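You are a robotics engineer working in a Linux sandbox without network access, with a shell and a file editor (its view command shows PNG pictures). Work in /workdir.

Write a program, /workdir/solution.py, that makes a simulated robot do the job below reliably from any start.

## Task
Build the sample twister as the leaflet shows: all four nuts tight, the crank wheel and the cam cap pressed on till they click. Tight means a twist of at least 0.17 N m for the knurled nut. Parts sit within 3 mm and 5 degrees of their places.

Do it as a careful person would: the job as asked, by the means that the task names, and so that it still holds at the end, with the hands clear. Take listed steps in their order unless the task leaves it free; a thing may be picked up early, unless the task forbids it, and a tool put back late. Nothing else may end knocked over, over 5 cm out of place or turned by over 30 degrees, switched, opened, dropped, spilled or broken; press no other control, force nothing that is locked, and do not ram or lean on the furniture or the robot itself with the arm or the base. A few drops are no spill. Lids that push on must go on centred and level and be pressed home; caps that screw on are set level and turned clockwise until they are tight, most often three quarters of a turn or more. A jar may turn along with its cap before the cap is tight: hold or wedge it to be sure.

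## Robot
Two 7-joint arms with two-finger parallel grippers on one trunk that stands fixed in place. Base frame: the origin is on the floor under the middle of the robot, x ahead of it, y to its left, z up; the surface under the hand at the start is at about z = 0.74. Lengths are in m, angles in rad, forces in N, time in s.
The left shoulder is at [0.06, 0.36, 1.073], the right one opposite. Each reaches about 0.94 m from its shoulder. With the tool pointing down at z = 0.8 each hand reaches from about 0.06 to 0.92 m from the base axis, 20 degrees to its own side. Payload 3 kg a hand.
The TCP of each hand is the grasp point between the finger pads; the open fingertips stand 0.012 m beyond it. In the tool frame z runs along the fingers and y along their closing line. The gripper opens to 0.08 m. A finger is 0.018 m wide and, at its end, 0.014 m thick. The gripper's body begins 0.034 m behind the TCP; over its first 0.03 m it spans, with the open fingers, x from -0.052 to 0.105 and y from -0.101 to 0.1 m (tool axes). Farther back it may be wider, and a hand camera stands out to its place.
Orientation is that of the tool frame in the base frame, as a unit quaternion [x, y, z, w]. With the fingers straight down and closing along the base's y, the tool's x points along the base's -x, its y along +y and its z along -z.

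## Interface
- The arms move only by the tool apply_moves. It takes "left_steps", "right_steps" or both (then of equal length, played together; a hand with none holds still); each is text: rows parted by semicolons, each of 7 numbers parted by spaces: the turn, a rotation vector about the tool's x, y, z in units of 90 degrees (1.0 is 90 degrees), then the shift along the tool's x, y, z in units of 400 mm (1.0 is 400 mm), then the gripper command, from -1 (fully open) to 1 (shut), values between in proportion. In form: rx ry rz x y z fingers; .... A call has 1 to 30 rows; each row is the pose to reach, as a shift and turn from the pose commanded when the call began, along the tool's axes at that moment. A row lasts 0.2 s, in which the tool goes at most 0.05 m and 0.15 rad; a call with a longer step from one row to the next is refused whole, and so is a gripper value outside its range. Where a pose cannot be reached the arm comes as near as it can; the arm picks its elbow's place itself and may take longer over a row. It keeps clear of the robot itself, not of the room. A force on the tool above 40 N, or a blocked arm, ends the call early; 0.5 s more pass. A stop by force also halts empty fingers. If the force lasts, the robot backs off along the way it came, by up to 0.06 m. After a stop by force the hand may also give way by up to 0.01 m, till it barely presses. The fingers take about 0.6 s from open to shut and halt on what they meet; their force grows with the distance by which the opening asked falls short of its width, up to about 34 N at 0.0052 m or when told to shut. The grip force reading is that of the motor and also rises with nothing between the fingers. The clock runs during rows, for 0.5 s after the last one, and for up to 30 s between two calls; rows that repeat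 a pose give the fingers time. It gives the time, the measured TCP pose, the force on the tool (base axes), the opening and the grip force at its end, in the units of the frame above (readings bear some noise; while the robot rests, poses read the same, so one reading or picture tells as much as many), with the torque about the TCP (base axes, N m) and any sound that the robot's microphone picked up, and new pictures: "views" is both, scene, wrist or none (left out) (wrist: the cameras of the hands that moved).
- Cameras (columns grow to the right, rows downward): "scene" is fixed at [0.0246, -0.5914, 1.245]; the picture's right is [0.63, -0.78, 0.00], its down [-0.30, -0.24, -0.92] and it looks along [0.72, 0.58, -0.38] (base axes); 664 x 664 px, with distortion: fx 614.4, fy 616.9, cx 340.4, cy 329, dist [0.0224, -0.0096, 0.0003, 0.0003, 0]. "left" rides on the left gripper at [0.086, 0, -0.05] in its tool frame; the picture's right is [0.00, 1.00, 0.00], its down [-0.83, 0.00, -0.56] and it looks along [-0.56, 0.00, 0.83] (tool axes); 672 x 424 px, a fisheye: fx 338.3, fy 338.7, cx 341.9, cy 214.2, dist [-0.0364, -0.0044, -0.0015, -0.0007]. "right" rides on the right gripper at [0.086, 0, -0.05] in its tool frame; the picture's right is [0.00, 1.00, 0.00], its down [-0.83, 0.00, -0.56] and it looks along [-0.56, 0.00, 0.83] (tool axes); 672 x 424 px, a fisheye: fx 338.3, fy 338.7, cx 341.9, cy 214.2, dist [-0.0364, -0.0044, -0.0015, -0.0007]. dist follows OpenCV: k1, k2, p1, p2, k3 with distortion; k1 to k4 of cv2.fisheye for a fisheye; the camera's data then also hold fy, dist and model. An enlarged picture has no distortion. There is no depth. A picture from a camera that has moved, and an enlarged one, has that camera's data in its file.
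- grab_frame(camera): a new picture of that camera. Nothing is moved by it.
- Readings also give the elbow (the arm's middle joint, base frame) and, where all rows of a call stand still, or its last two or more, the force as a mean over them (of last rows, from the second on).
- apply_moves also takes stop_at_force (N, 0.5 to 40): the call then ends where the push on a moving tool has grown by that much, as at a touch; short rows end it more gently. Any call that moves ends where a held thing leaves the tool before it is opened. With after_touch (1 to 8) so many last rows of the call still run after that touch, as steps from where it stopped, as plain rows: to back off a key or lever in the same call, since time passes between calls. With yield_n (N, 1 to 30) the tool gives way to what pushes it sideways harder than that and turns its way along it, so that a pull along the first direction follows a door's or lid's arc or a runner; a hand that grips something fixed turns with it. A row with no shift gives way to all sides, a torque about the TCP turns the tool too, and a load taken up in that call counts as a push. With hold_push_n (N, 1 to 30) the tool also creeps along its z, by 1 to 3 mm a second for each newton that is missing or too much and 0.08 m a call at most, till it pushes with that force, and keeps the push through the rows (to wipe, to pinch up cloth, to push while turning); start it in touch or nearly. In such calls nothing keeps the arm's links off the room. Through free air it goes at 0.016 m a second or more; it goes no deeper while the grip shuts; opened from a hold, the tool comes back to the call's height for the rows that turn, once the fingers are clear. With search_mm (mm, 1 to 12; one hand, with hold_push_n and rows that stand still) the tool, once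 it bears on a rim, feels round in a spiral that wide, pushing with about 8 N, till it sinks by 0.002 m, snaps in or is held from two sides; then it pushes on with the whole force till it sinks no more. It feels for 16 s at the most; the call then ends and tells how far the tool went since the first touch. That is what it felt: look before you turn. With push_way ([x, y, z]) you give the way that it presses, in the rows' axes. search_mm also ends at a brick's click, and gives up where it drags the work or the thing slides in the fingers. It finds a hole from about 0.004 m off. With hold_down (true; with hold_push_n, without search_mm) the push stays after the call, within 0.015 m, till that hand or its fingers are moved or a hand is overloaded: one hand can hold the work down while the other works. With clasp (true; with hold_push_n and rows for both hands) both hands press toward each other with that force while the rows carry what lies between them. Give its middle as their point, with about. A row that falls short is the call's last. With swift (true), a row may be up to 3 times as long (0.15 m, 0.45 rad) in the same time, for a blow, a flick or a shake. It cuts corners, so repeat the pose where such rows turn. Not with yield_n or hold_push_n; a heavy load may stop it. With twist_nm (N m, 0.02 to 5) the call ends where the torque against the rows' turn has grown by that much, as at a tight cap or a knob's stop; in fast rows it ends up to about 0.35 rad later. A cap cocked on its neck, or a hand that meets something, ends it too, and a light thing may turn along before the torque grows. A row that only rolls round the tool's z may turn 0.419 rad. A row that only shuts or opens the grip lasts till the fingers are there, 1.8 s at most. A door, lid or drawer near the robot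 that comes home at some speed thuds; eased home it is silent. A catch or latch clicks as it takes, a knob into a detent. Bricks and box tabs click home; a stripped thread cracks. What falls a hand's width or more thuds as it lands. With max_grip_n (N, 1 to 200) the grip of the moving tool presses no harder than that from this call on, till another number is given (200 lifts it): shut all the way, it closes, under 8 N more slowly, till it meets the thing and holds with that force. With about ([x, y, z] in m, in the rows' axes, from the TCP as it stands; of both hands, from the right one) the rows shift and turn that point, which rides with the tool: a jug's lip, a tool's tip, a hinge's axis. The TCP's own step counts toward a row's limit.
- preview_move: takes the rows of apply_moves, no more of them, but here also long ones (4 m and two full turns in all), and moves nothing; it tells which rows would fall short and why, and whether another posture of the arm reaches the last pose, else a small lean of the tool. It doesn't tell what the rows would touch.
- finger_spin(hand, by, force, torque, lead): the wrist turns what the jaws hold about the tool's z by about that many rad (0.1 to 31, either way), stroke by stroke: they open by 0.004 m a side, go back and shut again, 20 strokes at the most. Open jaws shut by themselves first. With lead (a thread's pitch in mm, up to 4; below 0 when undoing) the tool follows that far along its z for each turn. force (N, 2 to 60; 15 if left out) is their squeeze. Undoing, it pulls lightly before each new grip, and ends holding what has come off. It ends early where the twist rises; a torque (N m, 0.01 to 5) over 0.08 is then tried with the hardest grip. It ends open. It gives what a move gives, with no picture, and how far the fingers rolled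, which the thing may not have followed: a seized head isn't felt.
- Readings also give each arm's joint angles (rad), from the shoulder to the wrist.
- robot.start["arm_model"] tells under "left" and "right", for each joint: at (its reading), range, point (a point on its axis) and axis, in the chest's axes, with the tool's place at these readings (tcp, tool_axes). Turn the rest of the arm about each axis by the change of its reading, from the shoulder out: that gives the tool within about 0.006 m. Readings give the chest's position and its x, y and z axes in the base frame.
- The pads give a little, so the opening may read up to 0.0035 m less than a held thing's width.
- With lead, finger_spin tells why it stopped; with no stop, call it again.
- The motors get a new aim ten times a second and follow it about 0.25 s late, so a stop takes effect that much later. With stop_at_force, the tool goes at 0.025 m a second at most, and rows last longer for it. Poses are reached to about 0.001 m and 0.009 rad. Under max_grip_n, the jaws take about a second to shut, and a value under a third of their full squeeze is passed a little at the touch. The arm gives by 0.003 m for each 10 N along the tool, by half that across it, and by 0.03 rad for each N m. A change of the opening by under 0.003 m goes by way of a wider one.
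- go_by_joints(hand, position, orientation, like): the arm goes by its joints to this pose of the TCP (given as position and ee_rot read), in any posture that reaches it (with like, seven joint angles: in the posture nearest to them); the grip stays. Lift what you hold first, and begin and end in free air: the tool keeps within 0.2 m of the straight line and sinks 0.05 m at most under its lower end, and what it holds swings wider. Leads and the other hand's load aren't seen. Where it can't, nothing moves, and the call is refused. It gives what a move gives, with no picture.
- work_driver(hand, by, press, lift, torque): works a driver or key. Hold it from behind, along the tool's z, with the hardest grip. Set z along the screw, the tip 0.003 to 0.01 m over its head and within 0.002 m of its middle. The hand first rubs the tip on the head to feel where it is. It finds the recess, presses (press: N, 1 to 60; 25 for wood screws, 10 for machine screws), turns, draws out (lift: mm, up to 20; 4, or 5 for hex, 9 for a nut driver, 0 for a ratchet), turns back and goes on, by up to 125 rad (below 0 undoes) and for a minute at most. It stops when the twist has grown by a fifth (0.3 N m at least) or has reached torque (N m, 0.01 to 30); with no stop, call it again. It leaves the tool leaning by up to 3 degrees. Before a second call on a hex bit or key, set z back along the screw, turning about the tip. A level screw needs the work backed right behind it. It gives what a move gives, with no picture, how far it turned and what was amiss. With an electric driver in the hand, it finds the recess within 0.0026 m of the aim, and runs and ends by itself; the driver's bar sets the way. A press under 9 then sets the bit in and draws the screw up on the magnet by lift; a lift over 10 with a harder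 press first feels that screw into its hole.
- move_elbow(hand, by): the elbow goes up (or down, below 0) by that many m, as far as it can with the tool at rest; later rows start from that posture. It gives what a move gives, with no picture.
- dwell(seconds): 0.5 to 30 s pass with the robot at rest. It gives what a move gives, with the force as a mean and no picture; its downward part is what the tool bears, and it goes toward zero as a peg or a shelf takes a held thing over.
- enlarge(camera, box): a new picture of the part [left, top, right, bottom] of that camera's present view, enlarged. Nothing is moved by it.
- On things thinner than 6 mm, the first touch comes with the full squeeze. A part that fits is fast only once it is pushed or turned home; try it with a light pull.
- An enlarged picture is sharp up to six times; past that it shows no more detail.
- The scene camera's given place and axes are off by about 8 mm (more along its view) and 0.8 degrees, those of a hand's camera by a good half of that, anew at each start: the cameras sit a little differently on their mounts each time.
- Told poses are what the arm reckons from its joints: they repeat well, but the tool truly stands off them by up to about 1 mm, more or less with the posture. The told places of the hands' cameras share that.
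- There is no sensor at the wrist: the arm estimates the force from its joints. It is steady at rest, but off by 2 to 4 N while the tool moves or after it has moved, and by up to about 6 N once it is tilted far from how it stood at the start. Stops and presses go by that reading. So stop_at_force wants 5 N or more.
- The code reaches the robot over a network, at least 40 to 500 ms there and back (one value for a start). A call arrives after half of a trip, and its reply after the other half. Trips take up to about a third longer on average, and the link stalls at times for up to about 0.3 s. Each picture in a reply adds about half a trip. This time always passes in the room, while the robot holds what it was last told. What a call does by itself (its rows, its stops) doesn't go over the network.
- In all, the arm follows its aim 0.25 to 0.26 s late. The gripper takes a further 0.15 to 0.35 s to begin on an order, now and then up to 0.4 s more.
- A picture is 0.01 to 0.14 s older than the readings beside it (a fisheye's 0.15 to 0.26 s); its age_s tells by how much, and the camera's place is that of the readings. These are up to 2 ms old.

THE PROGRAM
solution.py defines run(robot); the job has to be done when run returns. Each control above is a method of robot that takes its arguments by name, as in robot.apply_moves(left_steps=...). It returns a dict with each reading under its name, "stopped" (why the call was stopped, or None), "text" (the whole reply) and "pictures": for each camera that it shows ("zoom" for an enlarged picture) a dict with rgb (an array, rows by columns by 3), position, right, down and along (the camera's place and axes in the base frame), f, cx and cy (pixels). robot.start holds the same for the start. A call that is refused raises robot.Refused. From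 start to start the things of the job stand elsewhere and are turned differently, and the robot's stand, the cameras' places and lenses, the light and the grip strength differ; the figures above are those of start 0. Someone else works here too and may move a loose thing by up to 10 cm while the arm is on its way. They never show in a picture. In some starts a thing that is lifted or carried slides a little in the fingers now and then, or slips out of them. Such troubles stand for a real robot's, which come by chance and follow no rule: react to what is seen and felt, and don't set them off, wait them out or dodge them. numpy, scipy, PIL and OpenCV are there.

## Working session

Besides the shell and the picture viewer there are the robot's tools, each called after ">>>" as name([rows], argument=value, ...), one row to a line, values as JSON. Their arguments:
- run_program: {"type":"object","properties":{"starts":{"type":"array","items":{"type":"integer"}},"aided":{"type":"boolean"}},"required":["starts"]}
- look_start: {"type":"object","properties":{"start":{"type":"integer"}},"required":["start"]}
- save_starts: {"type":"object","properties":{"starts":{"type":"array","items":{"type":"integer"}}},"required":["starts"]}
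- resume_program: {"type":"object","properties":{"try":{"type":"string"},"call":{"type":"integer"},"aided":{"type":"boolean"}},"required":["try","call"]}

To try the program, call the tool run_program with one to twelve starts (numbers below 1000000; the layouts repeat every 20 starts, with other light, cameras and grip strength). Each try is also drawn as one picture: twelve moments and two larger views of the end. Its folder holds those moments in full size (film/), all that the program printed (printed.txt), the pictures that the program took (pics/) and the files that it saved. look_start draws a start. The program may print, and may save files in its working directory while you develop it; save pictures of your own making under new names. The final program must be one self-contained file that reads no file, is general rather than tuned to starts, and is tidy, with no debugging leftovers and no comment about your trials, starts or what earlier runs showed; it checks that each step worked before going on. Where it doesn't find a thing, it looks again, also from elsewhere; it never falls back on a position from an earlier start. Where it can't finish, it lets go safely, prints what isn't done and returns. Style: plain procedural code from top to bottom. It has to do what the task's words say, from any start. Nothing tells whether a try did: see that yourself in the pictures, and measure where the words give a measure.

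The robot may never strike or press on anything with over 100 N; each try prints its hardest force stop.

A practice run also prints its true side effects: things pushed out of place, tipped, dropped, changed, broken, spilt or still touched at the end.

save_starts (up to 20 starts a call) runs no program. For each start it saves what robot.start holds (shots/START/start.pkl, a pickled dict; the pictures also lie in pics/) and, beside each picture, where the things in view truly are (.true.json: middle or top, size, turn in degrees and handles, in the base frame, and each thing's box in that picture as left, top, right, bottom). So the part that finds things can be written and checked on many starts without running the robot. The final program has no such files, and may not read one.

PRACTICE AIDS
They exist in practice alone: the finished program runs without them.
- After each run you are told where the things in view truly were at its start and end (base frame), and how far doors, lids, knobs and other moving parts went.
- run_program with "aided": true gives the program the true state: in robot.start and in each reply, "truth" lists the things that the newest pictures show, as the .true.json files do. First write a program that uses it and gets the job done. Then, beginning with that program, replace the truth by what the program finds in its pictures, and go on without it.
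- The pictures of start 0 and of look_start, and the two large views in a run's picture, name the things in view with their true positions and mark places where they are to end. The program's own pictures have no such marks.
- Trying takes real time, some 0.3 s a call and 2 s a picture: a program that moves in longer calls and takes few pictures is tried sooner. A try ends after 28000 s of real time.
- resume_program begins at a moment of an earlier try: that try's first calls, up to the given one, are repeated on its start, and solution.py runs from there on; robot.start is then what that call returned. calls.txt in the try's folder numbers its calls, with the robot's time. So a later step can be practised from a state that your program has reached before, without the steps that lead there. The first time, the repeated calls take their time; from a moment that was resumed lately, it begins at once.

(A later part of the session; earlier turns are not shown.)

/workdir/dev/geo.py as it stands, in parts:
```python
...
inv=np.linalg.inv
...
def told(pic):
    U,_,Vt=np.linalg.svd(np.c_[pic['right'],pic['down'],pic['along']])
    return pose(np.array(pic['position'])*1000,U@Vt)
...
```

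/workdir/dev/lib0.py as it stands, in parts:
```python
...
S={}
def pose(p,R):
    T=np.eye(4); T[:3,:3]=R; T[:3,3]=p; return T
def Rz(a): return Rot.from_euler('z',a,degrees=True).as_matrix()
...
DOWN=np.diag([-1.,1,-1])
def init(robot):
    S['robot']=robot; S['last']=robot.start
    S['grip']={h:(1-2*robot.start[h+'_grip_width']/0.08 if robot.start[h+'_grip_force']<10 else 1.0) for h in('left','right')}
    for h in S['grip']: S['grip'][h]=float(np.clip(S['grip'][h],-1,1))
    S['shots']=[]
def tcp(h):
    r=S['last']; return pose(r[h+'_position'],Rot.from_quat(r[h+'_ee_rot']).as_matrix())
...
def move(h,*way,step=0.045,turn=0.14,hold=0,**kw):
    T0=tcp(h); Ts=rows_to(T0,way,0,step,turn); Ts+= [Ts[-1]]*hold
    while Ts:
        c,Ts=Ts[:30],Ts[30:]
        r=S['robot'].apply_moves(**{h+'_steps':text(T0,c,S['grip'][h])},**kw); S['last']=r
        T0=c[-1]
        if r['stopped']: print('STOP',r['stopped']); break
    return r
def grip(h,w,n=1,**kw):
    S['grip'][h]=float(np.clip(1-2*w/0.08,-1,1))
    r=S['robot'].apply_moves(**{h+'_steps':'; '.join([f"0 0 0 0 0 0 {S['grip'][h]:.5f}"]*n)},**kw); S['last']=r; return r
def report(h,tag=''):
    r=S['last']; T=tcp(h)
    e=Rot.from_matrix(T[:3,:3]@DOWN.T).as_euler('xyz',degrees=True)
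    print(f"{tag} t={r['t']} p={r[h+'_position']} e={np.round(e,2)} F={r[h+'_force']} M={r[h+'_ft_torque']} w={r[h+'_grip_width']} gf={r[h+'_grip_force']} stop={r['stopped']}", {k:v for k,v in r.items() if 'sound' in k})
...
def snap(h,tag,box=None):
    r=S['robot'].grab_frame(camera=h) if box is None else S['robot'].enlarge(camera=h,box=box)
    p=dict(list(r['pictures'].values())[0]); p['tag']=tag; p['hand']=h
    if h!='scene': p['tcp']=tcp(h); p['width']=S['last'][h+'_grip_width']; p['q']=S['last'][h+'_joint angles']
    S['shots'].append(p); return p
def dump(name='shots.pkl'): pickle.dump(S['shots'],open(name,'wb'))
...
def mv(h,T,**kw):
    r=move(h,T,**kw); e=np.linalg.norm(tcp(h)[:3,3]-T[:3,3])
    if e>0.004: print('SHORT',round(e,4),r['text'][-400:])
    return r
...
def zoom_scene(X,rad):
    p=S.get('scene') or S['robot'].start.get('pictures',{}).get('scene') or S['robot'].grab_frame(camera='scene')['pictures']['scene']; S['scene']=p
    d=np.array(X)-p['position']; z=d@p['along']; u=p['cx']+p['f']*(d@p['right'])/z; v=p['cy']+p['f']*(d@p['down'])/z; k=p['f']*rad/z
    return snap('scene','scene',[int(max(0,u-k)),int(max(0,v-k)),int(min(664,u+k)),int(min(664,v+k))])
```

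View /workdir/pics/a.png

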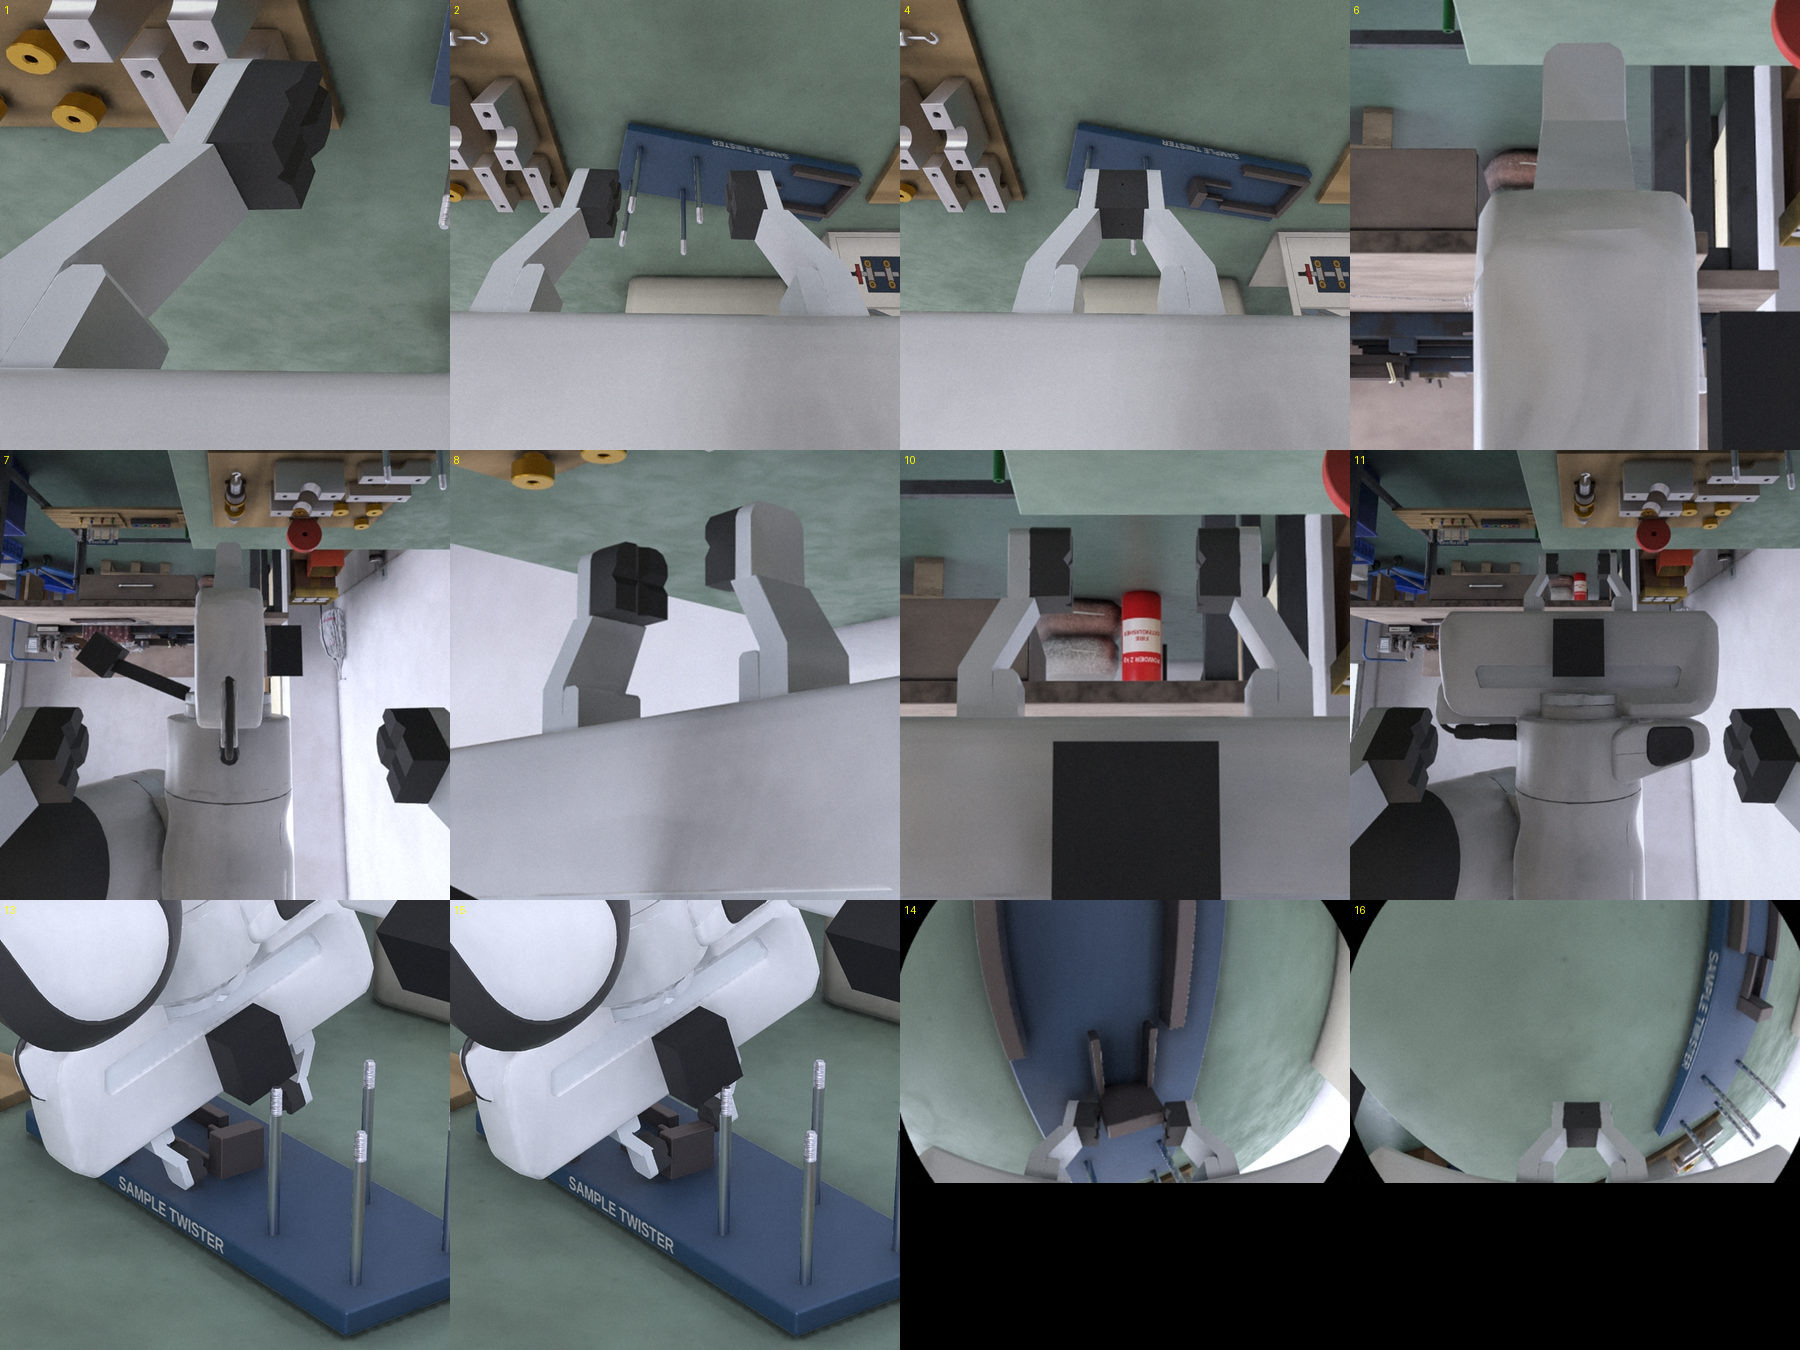

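```bash
cd /workdir/dev; cat > exp.py <<'E'
def still(h): S['last']=S['robot'].dwell(seconds=0.6)
def bed():
    r=S['robot'].grab_frame(camera='scene')
    t=[t for t in r['truth'] if t['name']=='twister bed'][0]; print('   bed',t['centre'],t['yaw'],t['tilt']); return pose([t['centre'][0],t['centre'][1],0.74],Rz(t['yaw'])),t['yaw']
def run(robot):
    init(robot)
    B=pose([0.8254,0.0533,0.74],Rz(-104.1))
    a=(B@[-0.064,-0.0445,0.029,1])[:3]
    R=Rz(-104.1)@DOWN
    mv('left',pose(a+[-0.03,0,0.12],R)); grip('left',0.03); 
    mv('left',pose(a+[0,0,0.03],R)); still('left'); report('left')
    move('left',pose(a,R),step=0.01,stop_at_force=8); report('left')
    grip('left',0.0,1); report('left'); snap('left','drag');zoom_scene(a,0.12)
    for i in range(3):
        T=tcp('left'); T[0,3]-=0.04; move('left',T,step=0.01); report('left'); bed()
    snap('left','drag');zoom_scene(tcp('left')[:3,3],0.12)
    grip('left',0.03,1); T=tcp('left'); T[2,3]+=0.08; mv('left',T); still('left')
    B,yaw=bed()
    a=(B@[-0.0115,0,0.030,1])[:3]
    R=Rz(yaw)@DOWN
    grip('left',0.045); mv('left',pose(a+[0,0,0.04],R)); still('left'); report('left')
    move('left',pose(a,R),step=0.01,stop_at_force=8); report('left')
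    grip('left',0.0,1); report('left'); snap('left','drag');zoom_scene(a,0.12)
    for i in range(4):
        T=tcp('left'); T[2,3]+=0.005; move('left',T,step=0.01); still('left'); report('left'); bed()
    T=tcp('left'); T[2,3]=a[2]; move('left',T,step=0.01); still('left'); report('left'); bed()
    T=tcp('left'); T[0,3]-=0.04; move('left',T,step=0.01); report('left'); bed()
    T=tcp('left'); T[:3,:3]=Rz(10)@T[:3,:3]; move('left',T,turn=0.03); report('left'); bed()
    grip('left',0.045,1); T=tcp('left'); T[2,3]+=0.08; mv('left',T); still('left'); bed()
    dump()
E
cat lib0.py exp.py > ../solution.py
```

```text
(no output)
```

>>> run_program(starts=[0], aided=true)

```text
start 0: the program ran to its end; ended at 56 s after 50 calls; force stops 1, the hardest at 40 N; side effects: none; picture: runs/006_start0/film.png
truly, at the start (base frame, m): twister bed middle [0.826, 0.053, 0.788], turned -104.0 degrees; bearing block middle [0.721, -0.187, 0.771], turned -90.0 degrees; bearing cover middle [0.828, -0.187, 0.76], turned -90.0 degrees; bearing block middle [0.721, -0.242, 0.771], turned -90.0 degrees; bearing cover middle [0.828, -0.242, 0.76], turned -90.0 degrees; twister shaft middle [0.631, -0.262, 0.764], turned 0.0 degrees; tailstock slide middle [0.656, 0.31, 0.781], turned -90.0 degrees; tailstock spring middle [0.647, 0.435, 0.759], turned 180.0 degrees; brass jaw middle [0.746, 0.31, 0.757], turned -90.0 degrees; cam lever middle [0.781, 0.425, 0.756], turned -90.0 degrees; knurled nut middle [0.846, -0.307, 0.757], turned -90.0 degrees; knurled nut middle [0.794, -0.307, 0.757], turned -90.0 degrees; knurled nut middle [0.846, -0.367, 0.757], turned -90.0 degrees; knurled nut middle [0.731, -0.307, 0.757], turned -90.0 degrees; red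 crank wheel middle [0.749, -0.385, 0.778], turned 180.0 degrees; black cam cap middle [0.821, 0.31, 0.757], turned -90.0 degrees
truly, at the end (base frame, m): twister bed middle [0.711, 0.069, 0.788], turned -79.0 degrees; bearing block middle [0.721, -0.187, 0.771], turned -90.0 degrees; bearing cover middle [0.828, -0.187, 0.76], turned -90.0 degrees; bearing block middle [0.721, -0.242, 0.771], turned -90.0 degrees; bearing cover middle [0.828, -0.242, 0.76], turned -90.0 degrees; twister shaft middle [0.631, -0.262, 0.764], turned 0.0 degrees; tailstock slide middle [0.656, 0.31, 0.781], turned -90.0 degrees; tailstock spring middle [0.647, 0.435, 0.759], turned 180.0 degrees; brass jaw middle [0.746, 0.31, 0.757], turned -90.0 degrees; cam lever middle [0.781, 0.425, 0.756], turned -90.0 degrees; knurled nut middle [0.846, -0.307, 0.757], turned -90.0 degrees; knurled nut middle [0.794, -0.307, 0.757], turned -90.0 degrees; knurled nut middle [0.846, -0.367, 0.757], turned -90.0 degrees; knurled nut middle [0.731, -0.307, 0.757], turned -90.0 degrees; red crank wheel middle [0.749, -0.385, 0.778], turned 180.0 degrees; black cam cap middle [0.821, 0.31, 0.757], turned -90.0 degrees
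he commanded pose is now the measured one
 t=17.5 p=[0.6917, 0.1288, 0.7715] e=[ 1.0600e+00  2.0000e-02 -1.0087e+02] F=[0.3, -0.7, 0.6] M=[0.18, 0.23, 0.69] w=0.0139 gf=34.1 stop=stopped in row 4 (left hand): the force on the tool passed its limit at 40 N (the readings are from after the stop); the commanded pose is now the measured one {}
   bed [0.743, 0.067, 0.788] -83.0 0
   bed [0.743, 0.067, 0.788] -83.0 0
 t=27.1 p=[0.7411, 0.0782, 0.81] e=[  0.26   0.23 -83.1 ] F=[-0.1, 0.0, 0.1] M=[0.13, 0.0, 0.04] w=0.0449 gf=0.2 stop=None {}
 t=29.5 p=[0.7425, 0.0782, 0.7697] e=[ -0.33  -0.14 -83.1 ] F=[-1.5, -1.0, -0.6] M=[0.0, -0.23, 0.16] w=0.0449 gf=0.0 stop=None {}
 t=31.5 p=[0.7424, 0.0782, 0.7698] e=[-9.000e-02 -8.000e-02 -8.335e+01] F=[-0.9, -0.6, -0.5] M=[0.09, -0.22, -0.1] w=0.0293 gf=33.6 stop=None {}
 t=34.7 p=[0.7424, 0.0782, 0.7698] e=[-9.000e-02 -8.000e-02 -8.335e+01] F=[3.5, -2.6, -9.5] M=[0.08, -0.31, -0.12] w=0.0293 gf=33.5 stop=None {}
   bed [0.743, 0.067, 0.788] -83.0 0
 t=37.5 p=[0.7422, 0.0783, 0.7699] e=[-1.600e-01  1.000e-02 -8.335e+01] F=[8.1, -4.7, -19.0] M=[0.02, -0.6, -0.18] w=0.0293 gf=33.8 stop=None {}
   bed [0.743, 0.068, 0.788] -83.0 0
 t=40.2 p=[0.7395, 0.0792, 0.7706] e=[ -0.15   0.17 -83.11] F=[4.4, -3.0, -24.4] M=[0.21, -0.61, 0.02] w=0.0293 gf=34.3 stop=None {}
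   bed [0.741, 0.068, 0.788] -83.0 0
 t=43.0 p=[0.7412, 0.0784, 0.7806] e=[-3.200e-01  2.000e-02 -8.303e+01] F=[-5.0, 1.3, -23.6] M=[0.06, -0.29, -0.09] w=0.029 gf=34.6 stop=None {}
   bed [0.742, 0.068, 0.788] -83.0 0
 t=46.0 p=[0.7412, 0.0783, 0.7807] e=[-1.600e-01  1.000e-02 -8.303e+01] F=[-14.8, 5.1, -4.1] M=[0.23, 0.07, -0.24] w=0.029 gf=34.1 stop=None {}
   bed [0.742, 0.068, 0.788] -83.0 0
 t=48.2 p=[0.7108, 0.0801, 0.7818] e=[  0.2   -0.58 -81.97] F=[14.0, 2.0, -3.5] M=[0.28, 0.1, 0.53] w=0.0295 gf=34.2 stop=None {}
   bed [0.712, 0.069, 0.788] -80.0 0
 t=50.6 p=[0.7095, 0.0789, 0.7823] e=[  0.23  -0.69 -73.74] F=[11.4, 0.8, -8.1] M=[0.08, 0.34, -0.65] w=0.03 gf=33.9 stop=None {}
   bed [0.711, 0.069, 0.788] -79.0 0
SHORT 0.0075 rque: [-0.19, 0.16, 0.01]
right_grip_width: 0.0799
right_grip_force: 0.0
right_joint angles: [0.274, -0.07, 0.086, 2.023, 0.007, 1.189, 0.358]
right_elbow: [0.1159, -0.337, 1.394]
left joints allow a turn about the tool's z of: [3.142, -3.316]
chest position: [-0.0002, 0.0002, 1.0732]
chest axes: [[1.0, 0.0001, 0.0002], [-0.0001, 1.0, 0.0], [-0.0002, 0.0, 1.0]]
stops so far: 1, the hardest at 40 N
   bed [0.711, 0.069, 0.788] -79.0 0
```

```bash
cd /workdir; head -22 runs/006_start0/printed.txt | cut -c1-170
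```

```text
 t=7.6 p=[0.7978, 0.1265, 0.7994] e=[ 1.6000e-01  2.0000e-02 -1.0413e+02] F=[0.7, -0.1, 0.7] M=[0.1, 0.11, -0.06] w=0.0298 gf=0.0 stop=None {}
 t=9.6 p=[0.7981, 0.1261, 0.769] e=[ 1.6000e-01  2.0000e-02 -1.0413e+02] F=[-0.6, -0.6, 0.4] M=[0.04, 0.02, -0.14] w=0.0298 gf=0.1 stop=None {}
 t=11.0 p=[0.7979, 0.1261, 0.7691] e=[ 1.6000e-01  2.0000e-02 -1.0397e+02] F=[-0.9, -0.6, 0.3] M=[-0.03, 0.07, 0.02] w=0.0079 gf=34.2 stop=None {}
 t=13.4 p=[0.7634, 0.1275, 0.7698] e=[ 4.8000e-01  5.0000e-02 -1.0259e+02] F=[17.4, -2.1, 1.0] M=[0.05, -0.15, 0.61] w=0.0098 gf=33.8 stop=None {}
   bed [0.799, 0.058, 0.788] -97.0 0
 t=15.4 p=[0.7249, 0.1282, 0.7705] e=[   0.73   -0.   -102.34] F=[18.6, -1.4, -1.5] M=[0.08, -0.09, 0.49] w=0.0122 gf=34.6 stop=None {}
   bed [0.77, 0.063, 0.788] -89.0 0
STOP stopped in row 4 (left hand): the force on the tool passed its limit at 40 N (the readings are from after the stop); the commanded pose is now the measured one
 t=17.5 p=[0.6917, 0.1288, 0.7715] e=[ 1.0600e+00  2.0000e-02 -1.0087e+02] F=[0.3, -0.7, 0.6] M=[0.18, 0.23, 0.69] w=0.0139 gf=34.1 stop=stopped in row 4 (left hand): the
   bed [0.743, 0.067, 0.788] -83.0 0
   bed [0.743, 0.067, 0.788] -83.0 0
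 t=27.1 p=[0.7411, 0.0782, 0.81] e=[  0.26   0.23 -83.1 ] F=[-0.1, 0.0, 0.1] M=[0.13, 0.0, 0.04] w=0.0449 gf=0.2 stop=None {}
 t=29.5 p=[0.7425, 0.0782, 0.7697] e=[ -0.33  -0.14 -83.1 ] F=[-1.5, -1.0, -0.6] M=[0.0, -0.23, 0.16] w=0.0449 gf=0.0 stop=None {}
 t=31.5 p=[0.7424, 0.0782, 0.7698] e=[-9.000e-02 -8.000e-02 -8.335e+01] F=[-0.9, -0.6, -0.5] M=[0.09, -0.22, -0.1] w=0.0293 gf=33.6 stop=None {}
 t=34.7 p=[0.7424, 0.0782, 0.7698] e=[-9.000e-02 -8.000e-02 -8.335e+01] F=[3.5, -2.6, -9.5] M=[0.08, -0.31, -0.12] w=0.0293 gf=33.5 stop=None {}
   bed [0.743, 0.067, 0.788] -83.0 0
 t=37.5 p=[0.7422, 0.0783, 0.7699] e=[-1.600e-01  1.000e-02 -8.335e+01] F=[8.1, -4.7, -19.0] M=[0.02, -0.6, -0.18] w=0.0293 gf=33.8 stop=None {}
   bed [0.743, 0.068, 0.788] -83.0 0
 t=40.2 p=[0.7395, 0.0792, 0.7706] e=[ -0.15   0.17 -83.11] F=[4.4, -3.0, -24.4] M=[0.21, -0.61, 0.02] w=0.0293 gf=34.3 stop=None {}
   bed [0.741, 0.068, 0.788] -83.0 0
 t=43.0 p=[0.7412, 0.0784, 0.7806] e=[-3.200e-01  2.000e-02 -8.303e+01] F=[-5.0, 1.3, -23.6] M=[0.06, -0.29, -0.09] w=0.029 gf=34.6 stop=None {}
   bed [0.742, 0.068, 0.788] -83.0 0
```

```bash
cd /workdir/dev
python3 - <<'E'
import pickle,numpy as np
from geo import *
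for h in('left','right'):
    A=[]
    for s in range(20):
        st=pickle.load(open(f'/workdir/shots/{s}/start.pkl','rb'))
        T=pose(np.array(st[h+'_position'])*1000,Rot.from_quat(st[h+'_ee_rot']).as_matrix()); M=inv(T)@told(st['pictures'][h]); A.append([*M[:3,3],*Rot.from_matrix(M[:3,:3]).as_euler('ZXY',degrees=True)])
    print(h,np.round(np.mean(A,0),2),np.round(np.std(A,0),2)); print(np.round(A[:5],2))
E
```

```text
left [ 8.623e+01 -1.500e-01 -4.982e+01  8.997e+01 -3.419e+01 -1.000e-02] [0.56 0.48 0.18 0.08 0.05 0.05]
[[ 8.680e+01 -4.300e-01 -4.960e+01  8.994e+01 -3.414e+01 -2.000e-02]
 [ 8.590e+01 -5.700e-01 -4.990e+01  8.999e+01 -3.416e+01  2.000e-02]
 [ 8.630e+01  5.300e-01 -4.970e+01  8.993e+01 -3.420e+01 -1.000e-01]
 [ 8.560e+01  3.700e-01 -4.960e+01  9.011e+01 -3.414e+01 -1.000e-02]
 [ 8.640e+01 -8.300e-01 -4.970e+01  8.991e+01 -3.419e+01 -4.000e-02]]
right [ 8.618e+01 -1.000e-02 -4.948e+01  8.999e+01 -3.420e+01 -1.000e-02] [0.23 0.27 0.21 0.07 0.06 0.05]
[[ 8.650e+01  3.000e-01 -4.930e+01  8.995e+01 -3.418e+01  0.000e+00]
 [ 8.640e+01  1.000e-01 -4.970e+01  9.006e+01 -3.416e+01  1.000e-02]
 [ 8.600e+01 -1.000e-01 -4.950e+01  9.000e+01 -3.418e+01 -1.300e-01]
 [ 8.610e+01 -1.000e-01 -4.960e+01  9.007e+01 -3.411e+01 -2.000e-02]
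 [ 8.600e+01 -2.000e-01 -4.970e+01  9.004e+01 -3.416e+01  1.000e-02]]
```

```bash
cd /workdir && ls && ls dev runs && cat dev/lib0.py
```

```text
dev
pics
runs
shots
solution.py
start0
dev:
dims.json
dims.py
exp.py
geo.py
lib0.py
sheet.py
t.py

runs:
002_start0
003_start0
004_start0
005_start0
006_start0
import numpy as np, pickle, cv2
from scipy.spatial.transform import Rotation as Rot
S={}
def pose(p,R):
    T=np.eye(4); T[:3,:3]=R; T[:3,3]=p; return T
def Rz(a): return Rot.from_euler('z',a,degrees=True).as_matrix()
def Ry(a): return Rot.from_euler('y',a,degrees=True).as_matrix()
def Rx(a): return Rot.from_euler('x',a,degrees=True).as_matrix()
DOWN=np.diag([-1.,1,-1])
def init(robot):
    S['robot']=robot; S['last']=robot.start
    S['grip']={h:(1-2*robot.start[h+'_grip_width']/0.08 if robot.start[h+'_grip_force']<10 else 1.0) for h in('left','right')}
    for h in S['grip']: S['grip'][h]=float(np.clip(S['grip'][h],-1,1))
    S['shots']=[]
def tcp(h):
    r=S['last']; return pose(r[h+'_position'],Rot.from_quat(r[h+'_ee_rot']).as_matrix())
def rows_to(T0,way,g,step=0.045,turn=0.14):
    rows=[];A=T0
    for B in way:
        d=np.linalg.inv(A)@B; rv=Rot.from_matrix(d[:3,:3]).as_rotvec()
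        n=max(1,int(np.ceil(max(np.linalg.norm(d[:3,3])/step,np.linalg.norm(rv)/turn))))
        for i in range(1,n+1):
            rows.append(A@pose(d[:3,3]*i/n,Rot.from_rotvec(rv*i/n).as_matrix()))
        A=B
    return rows
def text(T0,Ts,g):
    out=[]
    for T in Ts:
        d=np.linalg.inv(T0)@T
        out.append(' '.join(f'{v:.6f}' for v in [*(Rot.from_matrix(d[:3,:3]).as_rotvec()/(np.pi/2)),*(d[:3,3]/0.4),g]))
    return '; '.join(out)
def move(h,*way,step=0.045,turn=0.14,hold=0,**kw):
    T0=tcp(h); Ts=rows_to(T0,way,0,step,turn); Ts+= [Ts[-1]]*hold
    while Ts:
        c,Ts=Ts[:30],Ts[30:]
        r=S['robot'].apply_moves(**{h+'_steps':text(T0,c,S['grip'][h])},**kw); S['last']=r
        T0=c[-1]
        if r['stopped']: print('STOP',r['stopped']); break
    return r
def grip(h,w,n=1,**kw):
    S['grip'][h]=float(np.clip(1-2*w/0.08,-1,1))
    r=S['robot'].apply_moves(**{h+'_steps':'; '.join([f"0 0 0 0 0 0 {S['grip'][h]:.5f}"]*n)},**kw); S['last']=r; return r
def report(h,tag=''):
    r=S['last']; T=tcp(h)
    e=Rot.from_matrix(T[:3,:3]@DOWN.T).as_euler('xyz',degrees=True)
    print(f"{tag} t={r['t']} p={r[h+'_position']} e={np.round(e,2)} F={r[h+'_force']} M={r[h+'_ft_torque']} w={r[h+'_grip_width']} gf={r[h+'_grip_force']} stop={r['stopped']}", {k:v for k,v in r.items() if 'sound' in k})
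CAMP=np.array([0.086,0,-0.05]); 
def snap(h,tag,box=None):
    r=S['robot'].grab_frame(camera=h) if box is None else S['robot'].enlarge(camera=h,box=box)
    p=dict(list(r['pictures'].values())[0]); p['tag']=tag; p['hand']=h
    if h!='scene': p['tcp']=tcp(h); p['width']=S['last'][h+'_grip_width']; p['q']=S['last'][h+'_joint angles']
    S['shots'].append(p); return p
def dump(name='shots.pkl'): pickle.dump(S['shots'],open(name,'wb'))
def aim(target,dist,yaw,pitch=0):
    """tool pose whose camera axis passes through target at dist"""
    R=Rz(yaw)@Ry(pitch)@DOWN
    a=np.array([-0.5615,0,0.8275])
    return pose(np.array(target)-R@(CAMP+a*dist),R)
def zoombox(k,cx=342,cy=214):
    w=672/k;hh=424/k
    return [int(cx-w/2),int(cy-hh/2),int(cx+w/2),int(cy+hh/2)]
def fish(h,X):
    p=S['robot'].start['pictures'].get(h) if S['robot'].start.get('pictures') else None
    T=tcp(h); x=np.linalg.inv(T)[:3]@np.c_[np.atleast_2d(X),np.ones(len(np.atleast_2d(X)))].T
    x=x.T-CAMP
    c=np.c_[x[:,1],x@[-0.8275,0,-0.5615],x@[-0.5615,0,0.8275]]
    r=np.hypot(c[:,0],c[:,1])+1e-12; th=np.arctan2(r,c[:,2]); d=th*(1-0.0364*th**2-0.0044*th**4)
    return np.c_[341.9+338.3*d*c[:,0]/r,214.2+338.7*d*c[:,1]/r],np.linalg.norm(c,axis=1)
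def zoom(h,tag,X,rad):
    uv,d=fish(h,X); k=338*rad/d[0]; u,v=uv[0]
    box=[int(max(0,u-k)),int(max(0,v-k)),int(min(672,u+k)),int(min(424,v+k))]
    return snap(h,tag,box)
def mv(h,T,**kw):
    r=move(h,T,**kw); e=np.linalg.norm(tcp(h)[:3,3]-T[:3,3])
    if e>0.004: print('SHORT',round(e,4),r['text'][-400:])
    return r
SC=pickle.loads(pickle.dumps(None))
def zoom_scene(X,rad):
    p=S.get('scene') or S['robot'].start.get('pictures',{}).get('scene') or S['robot'].grab_frame(camera='scene')['pictures']['scene']; S['scene']=p
    d=np.array(X)-p['position']; z=d@p['along']; u=p['cx']+p['f']*(d@p['right'])/z; v=p['cy']+p['f']*(d@p['down'])/z; k=p['f']*rad/z
    return snap('scene','scene',[int(max(0,u-k)),int(max(0,v-k)),int(min(664,u+k)),int(min(664,v+k))])
```

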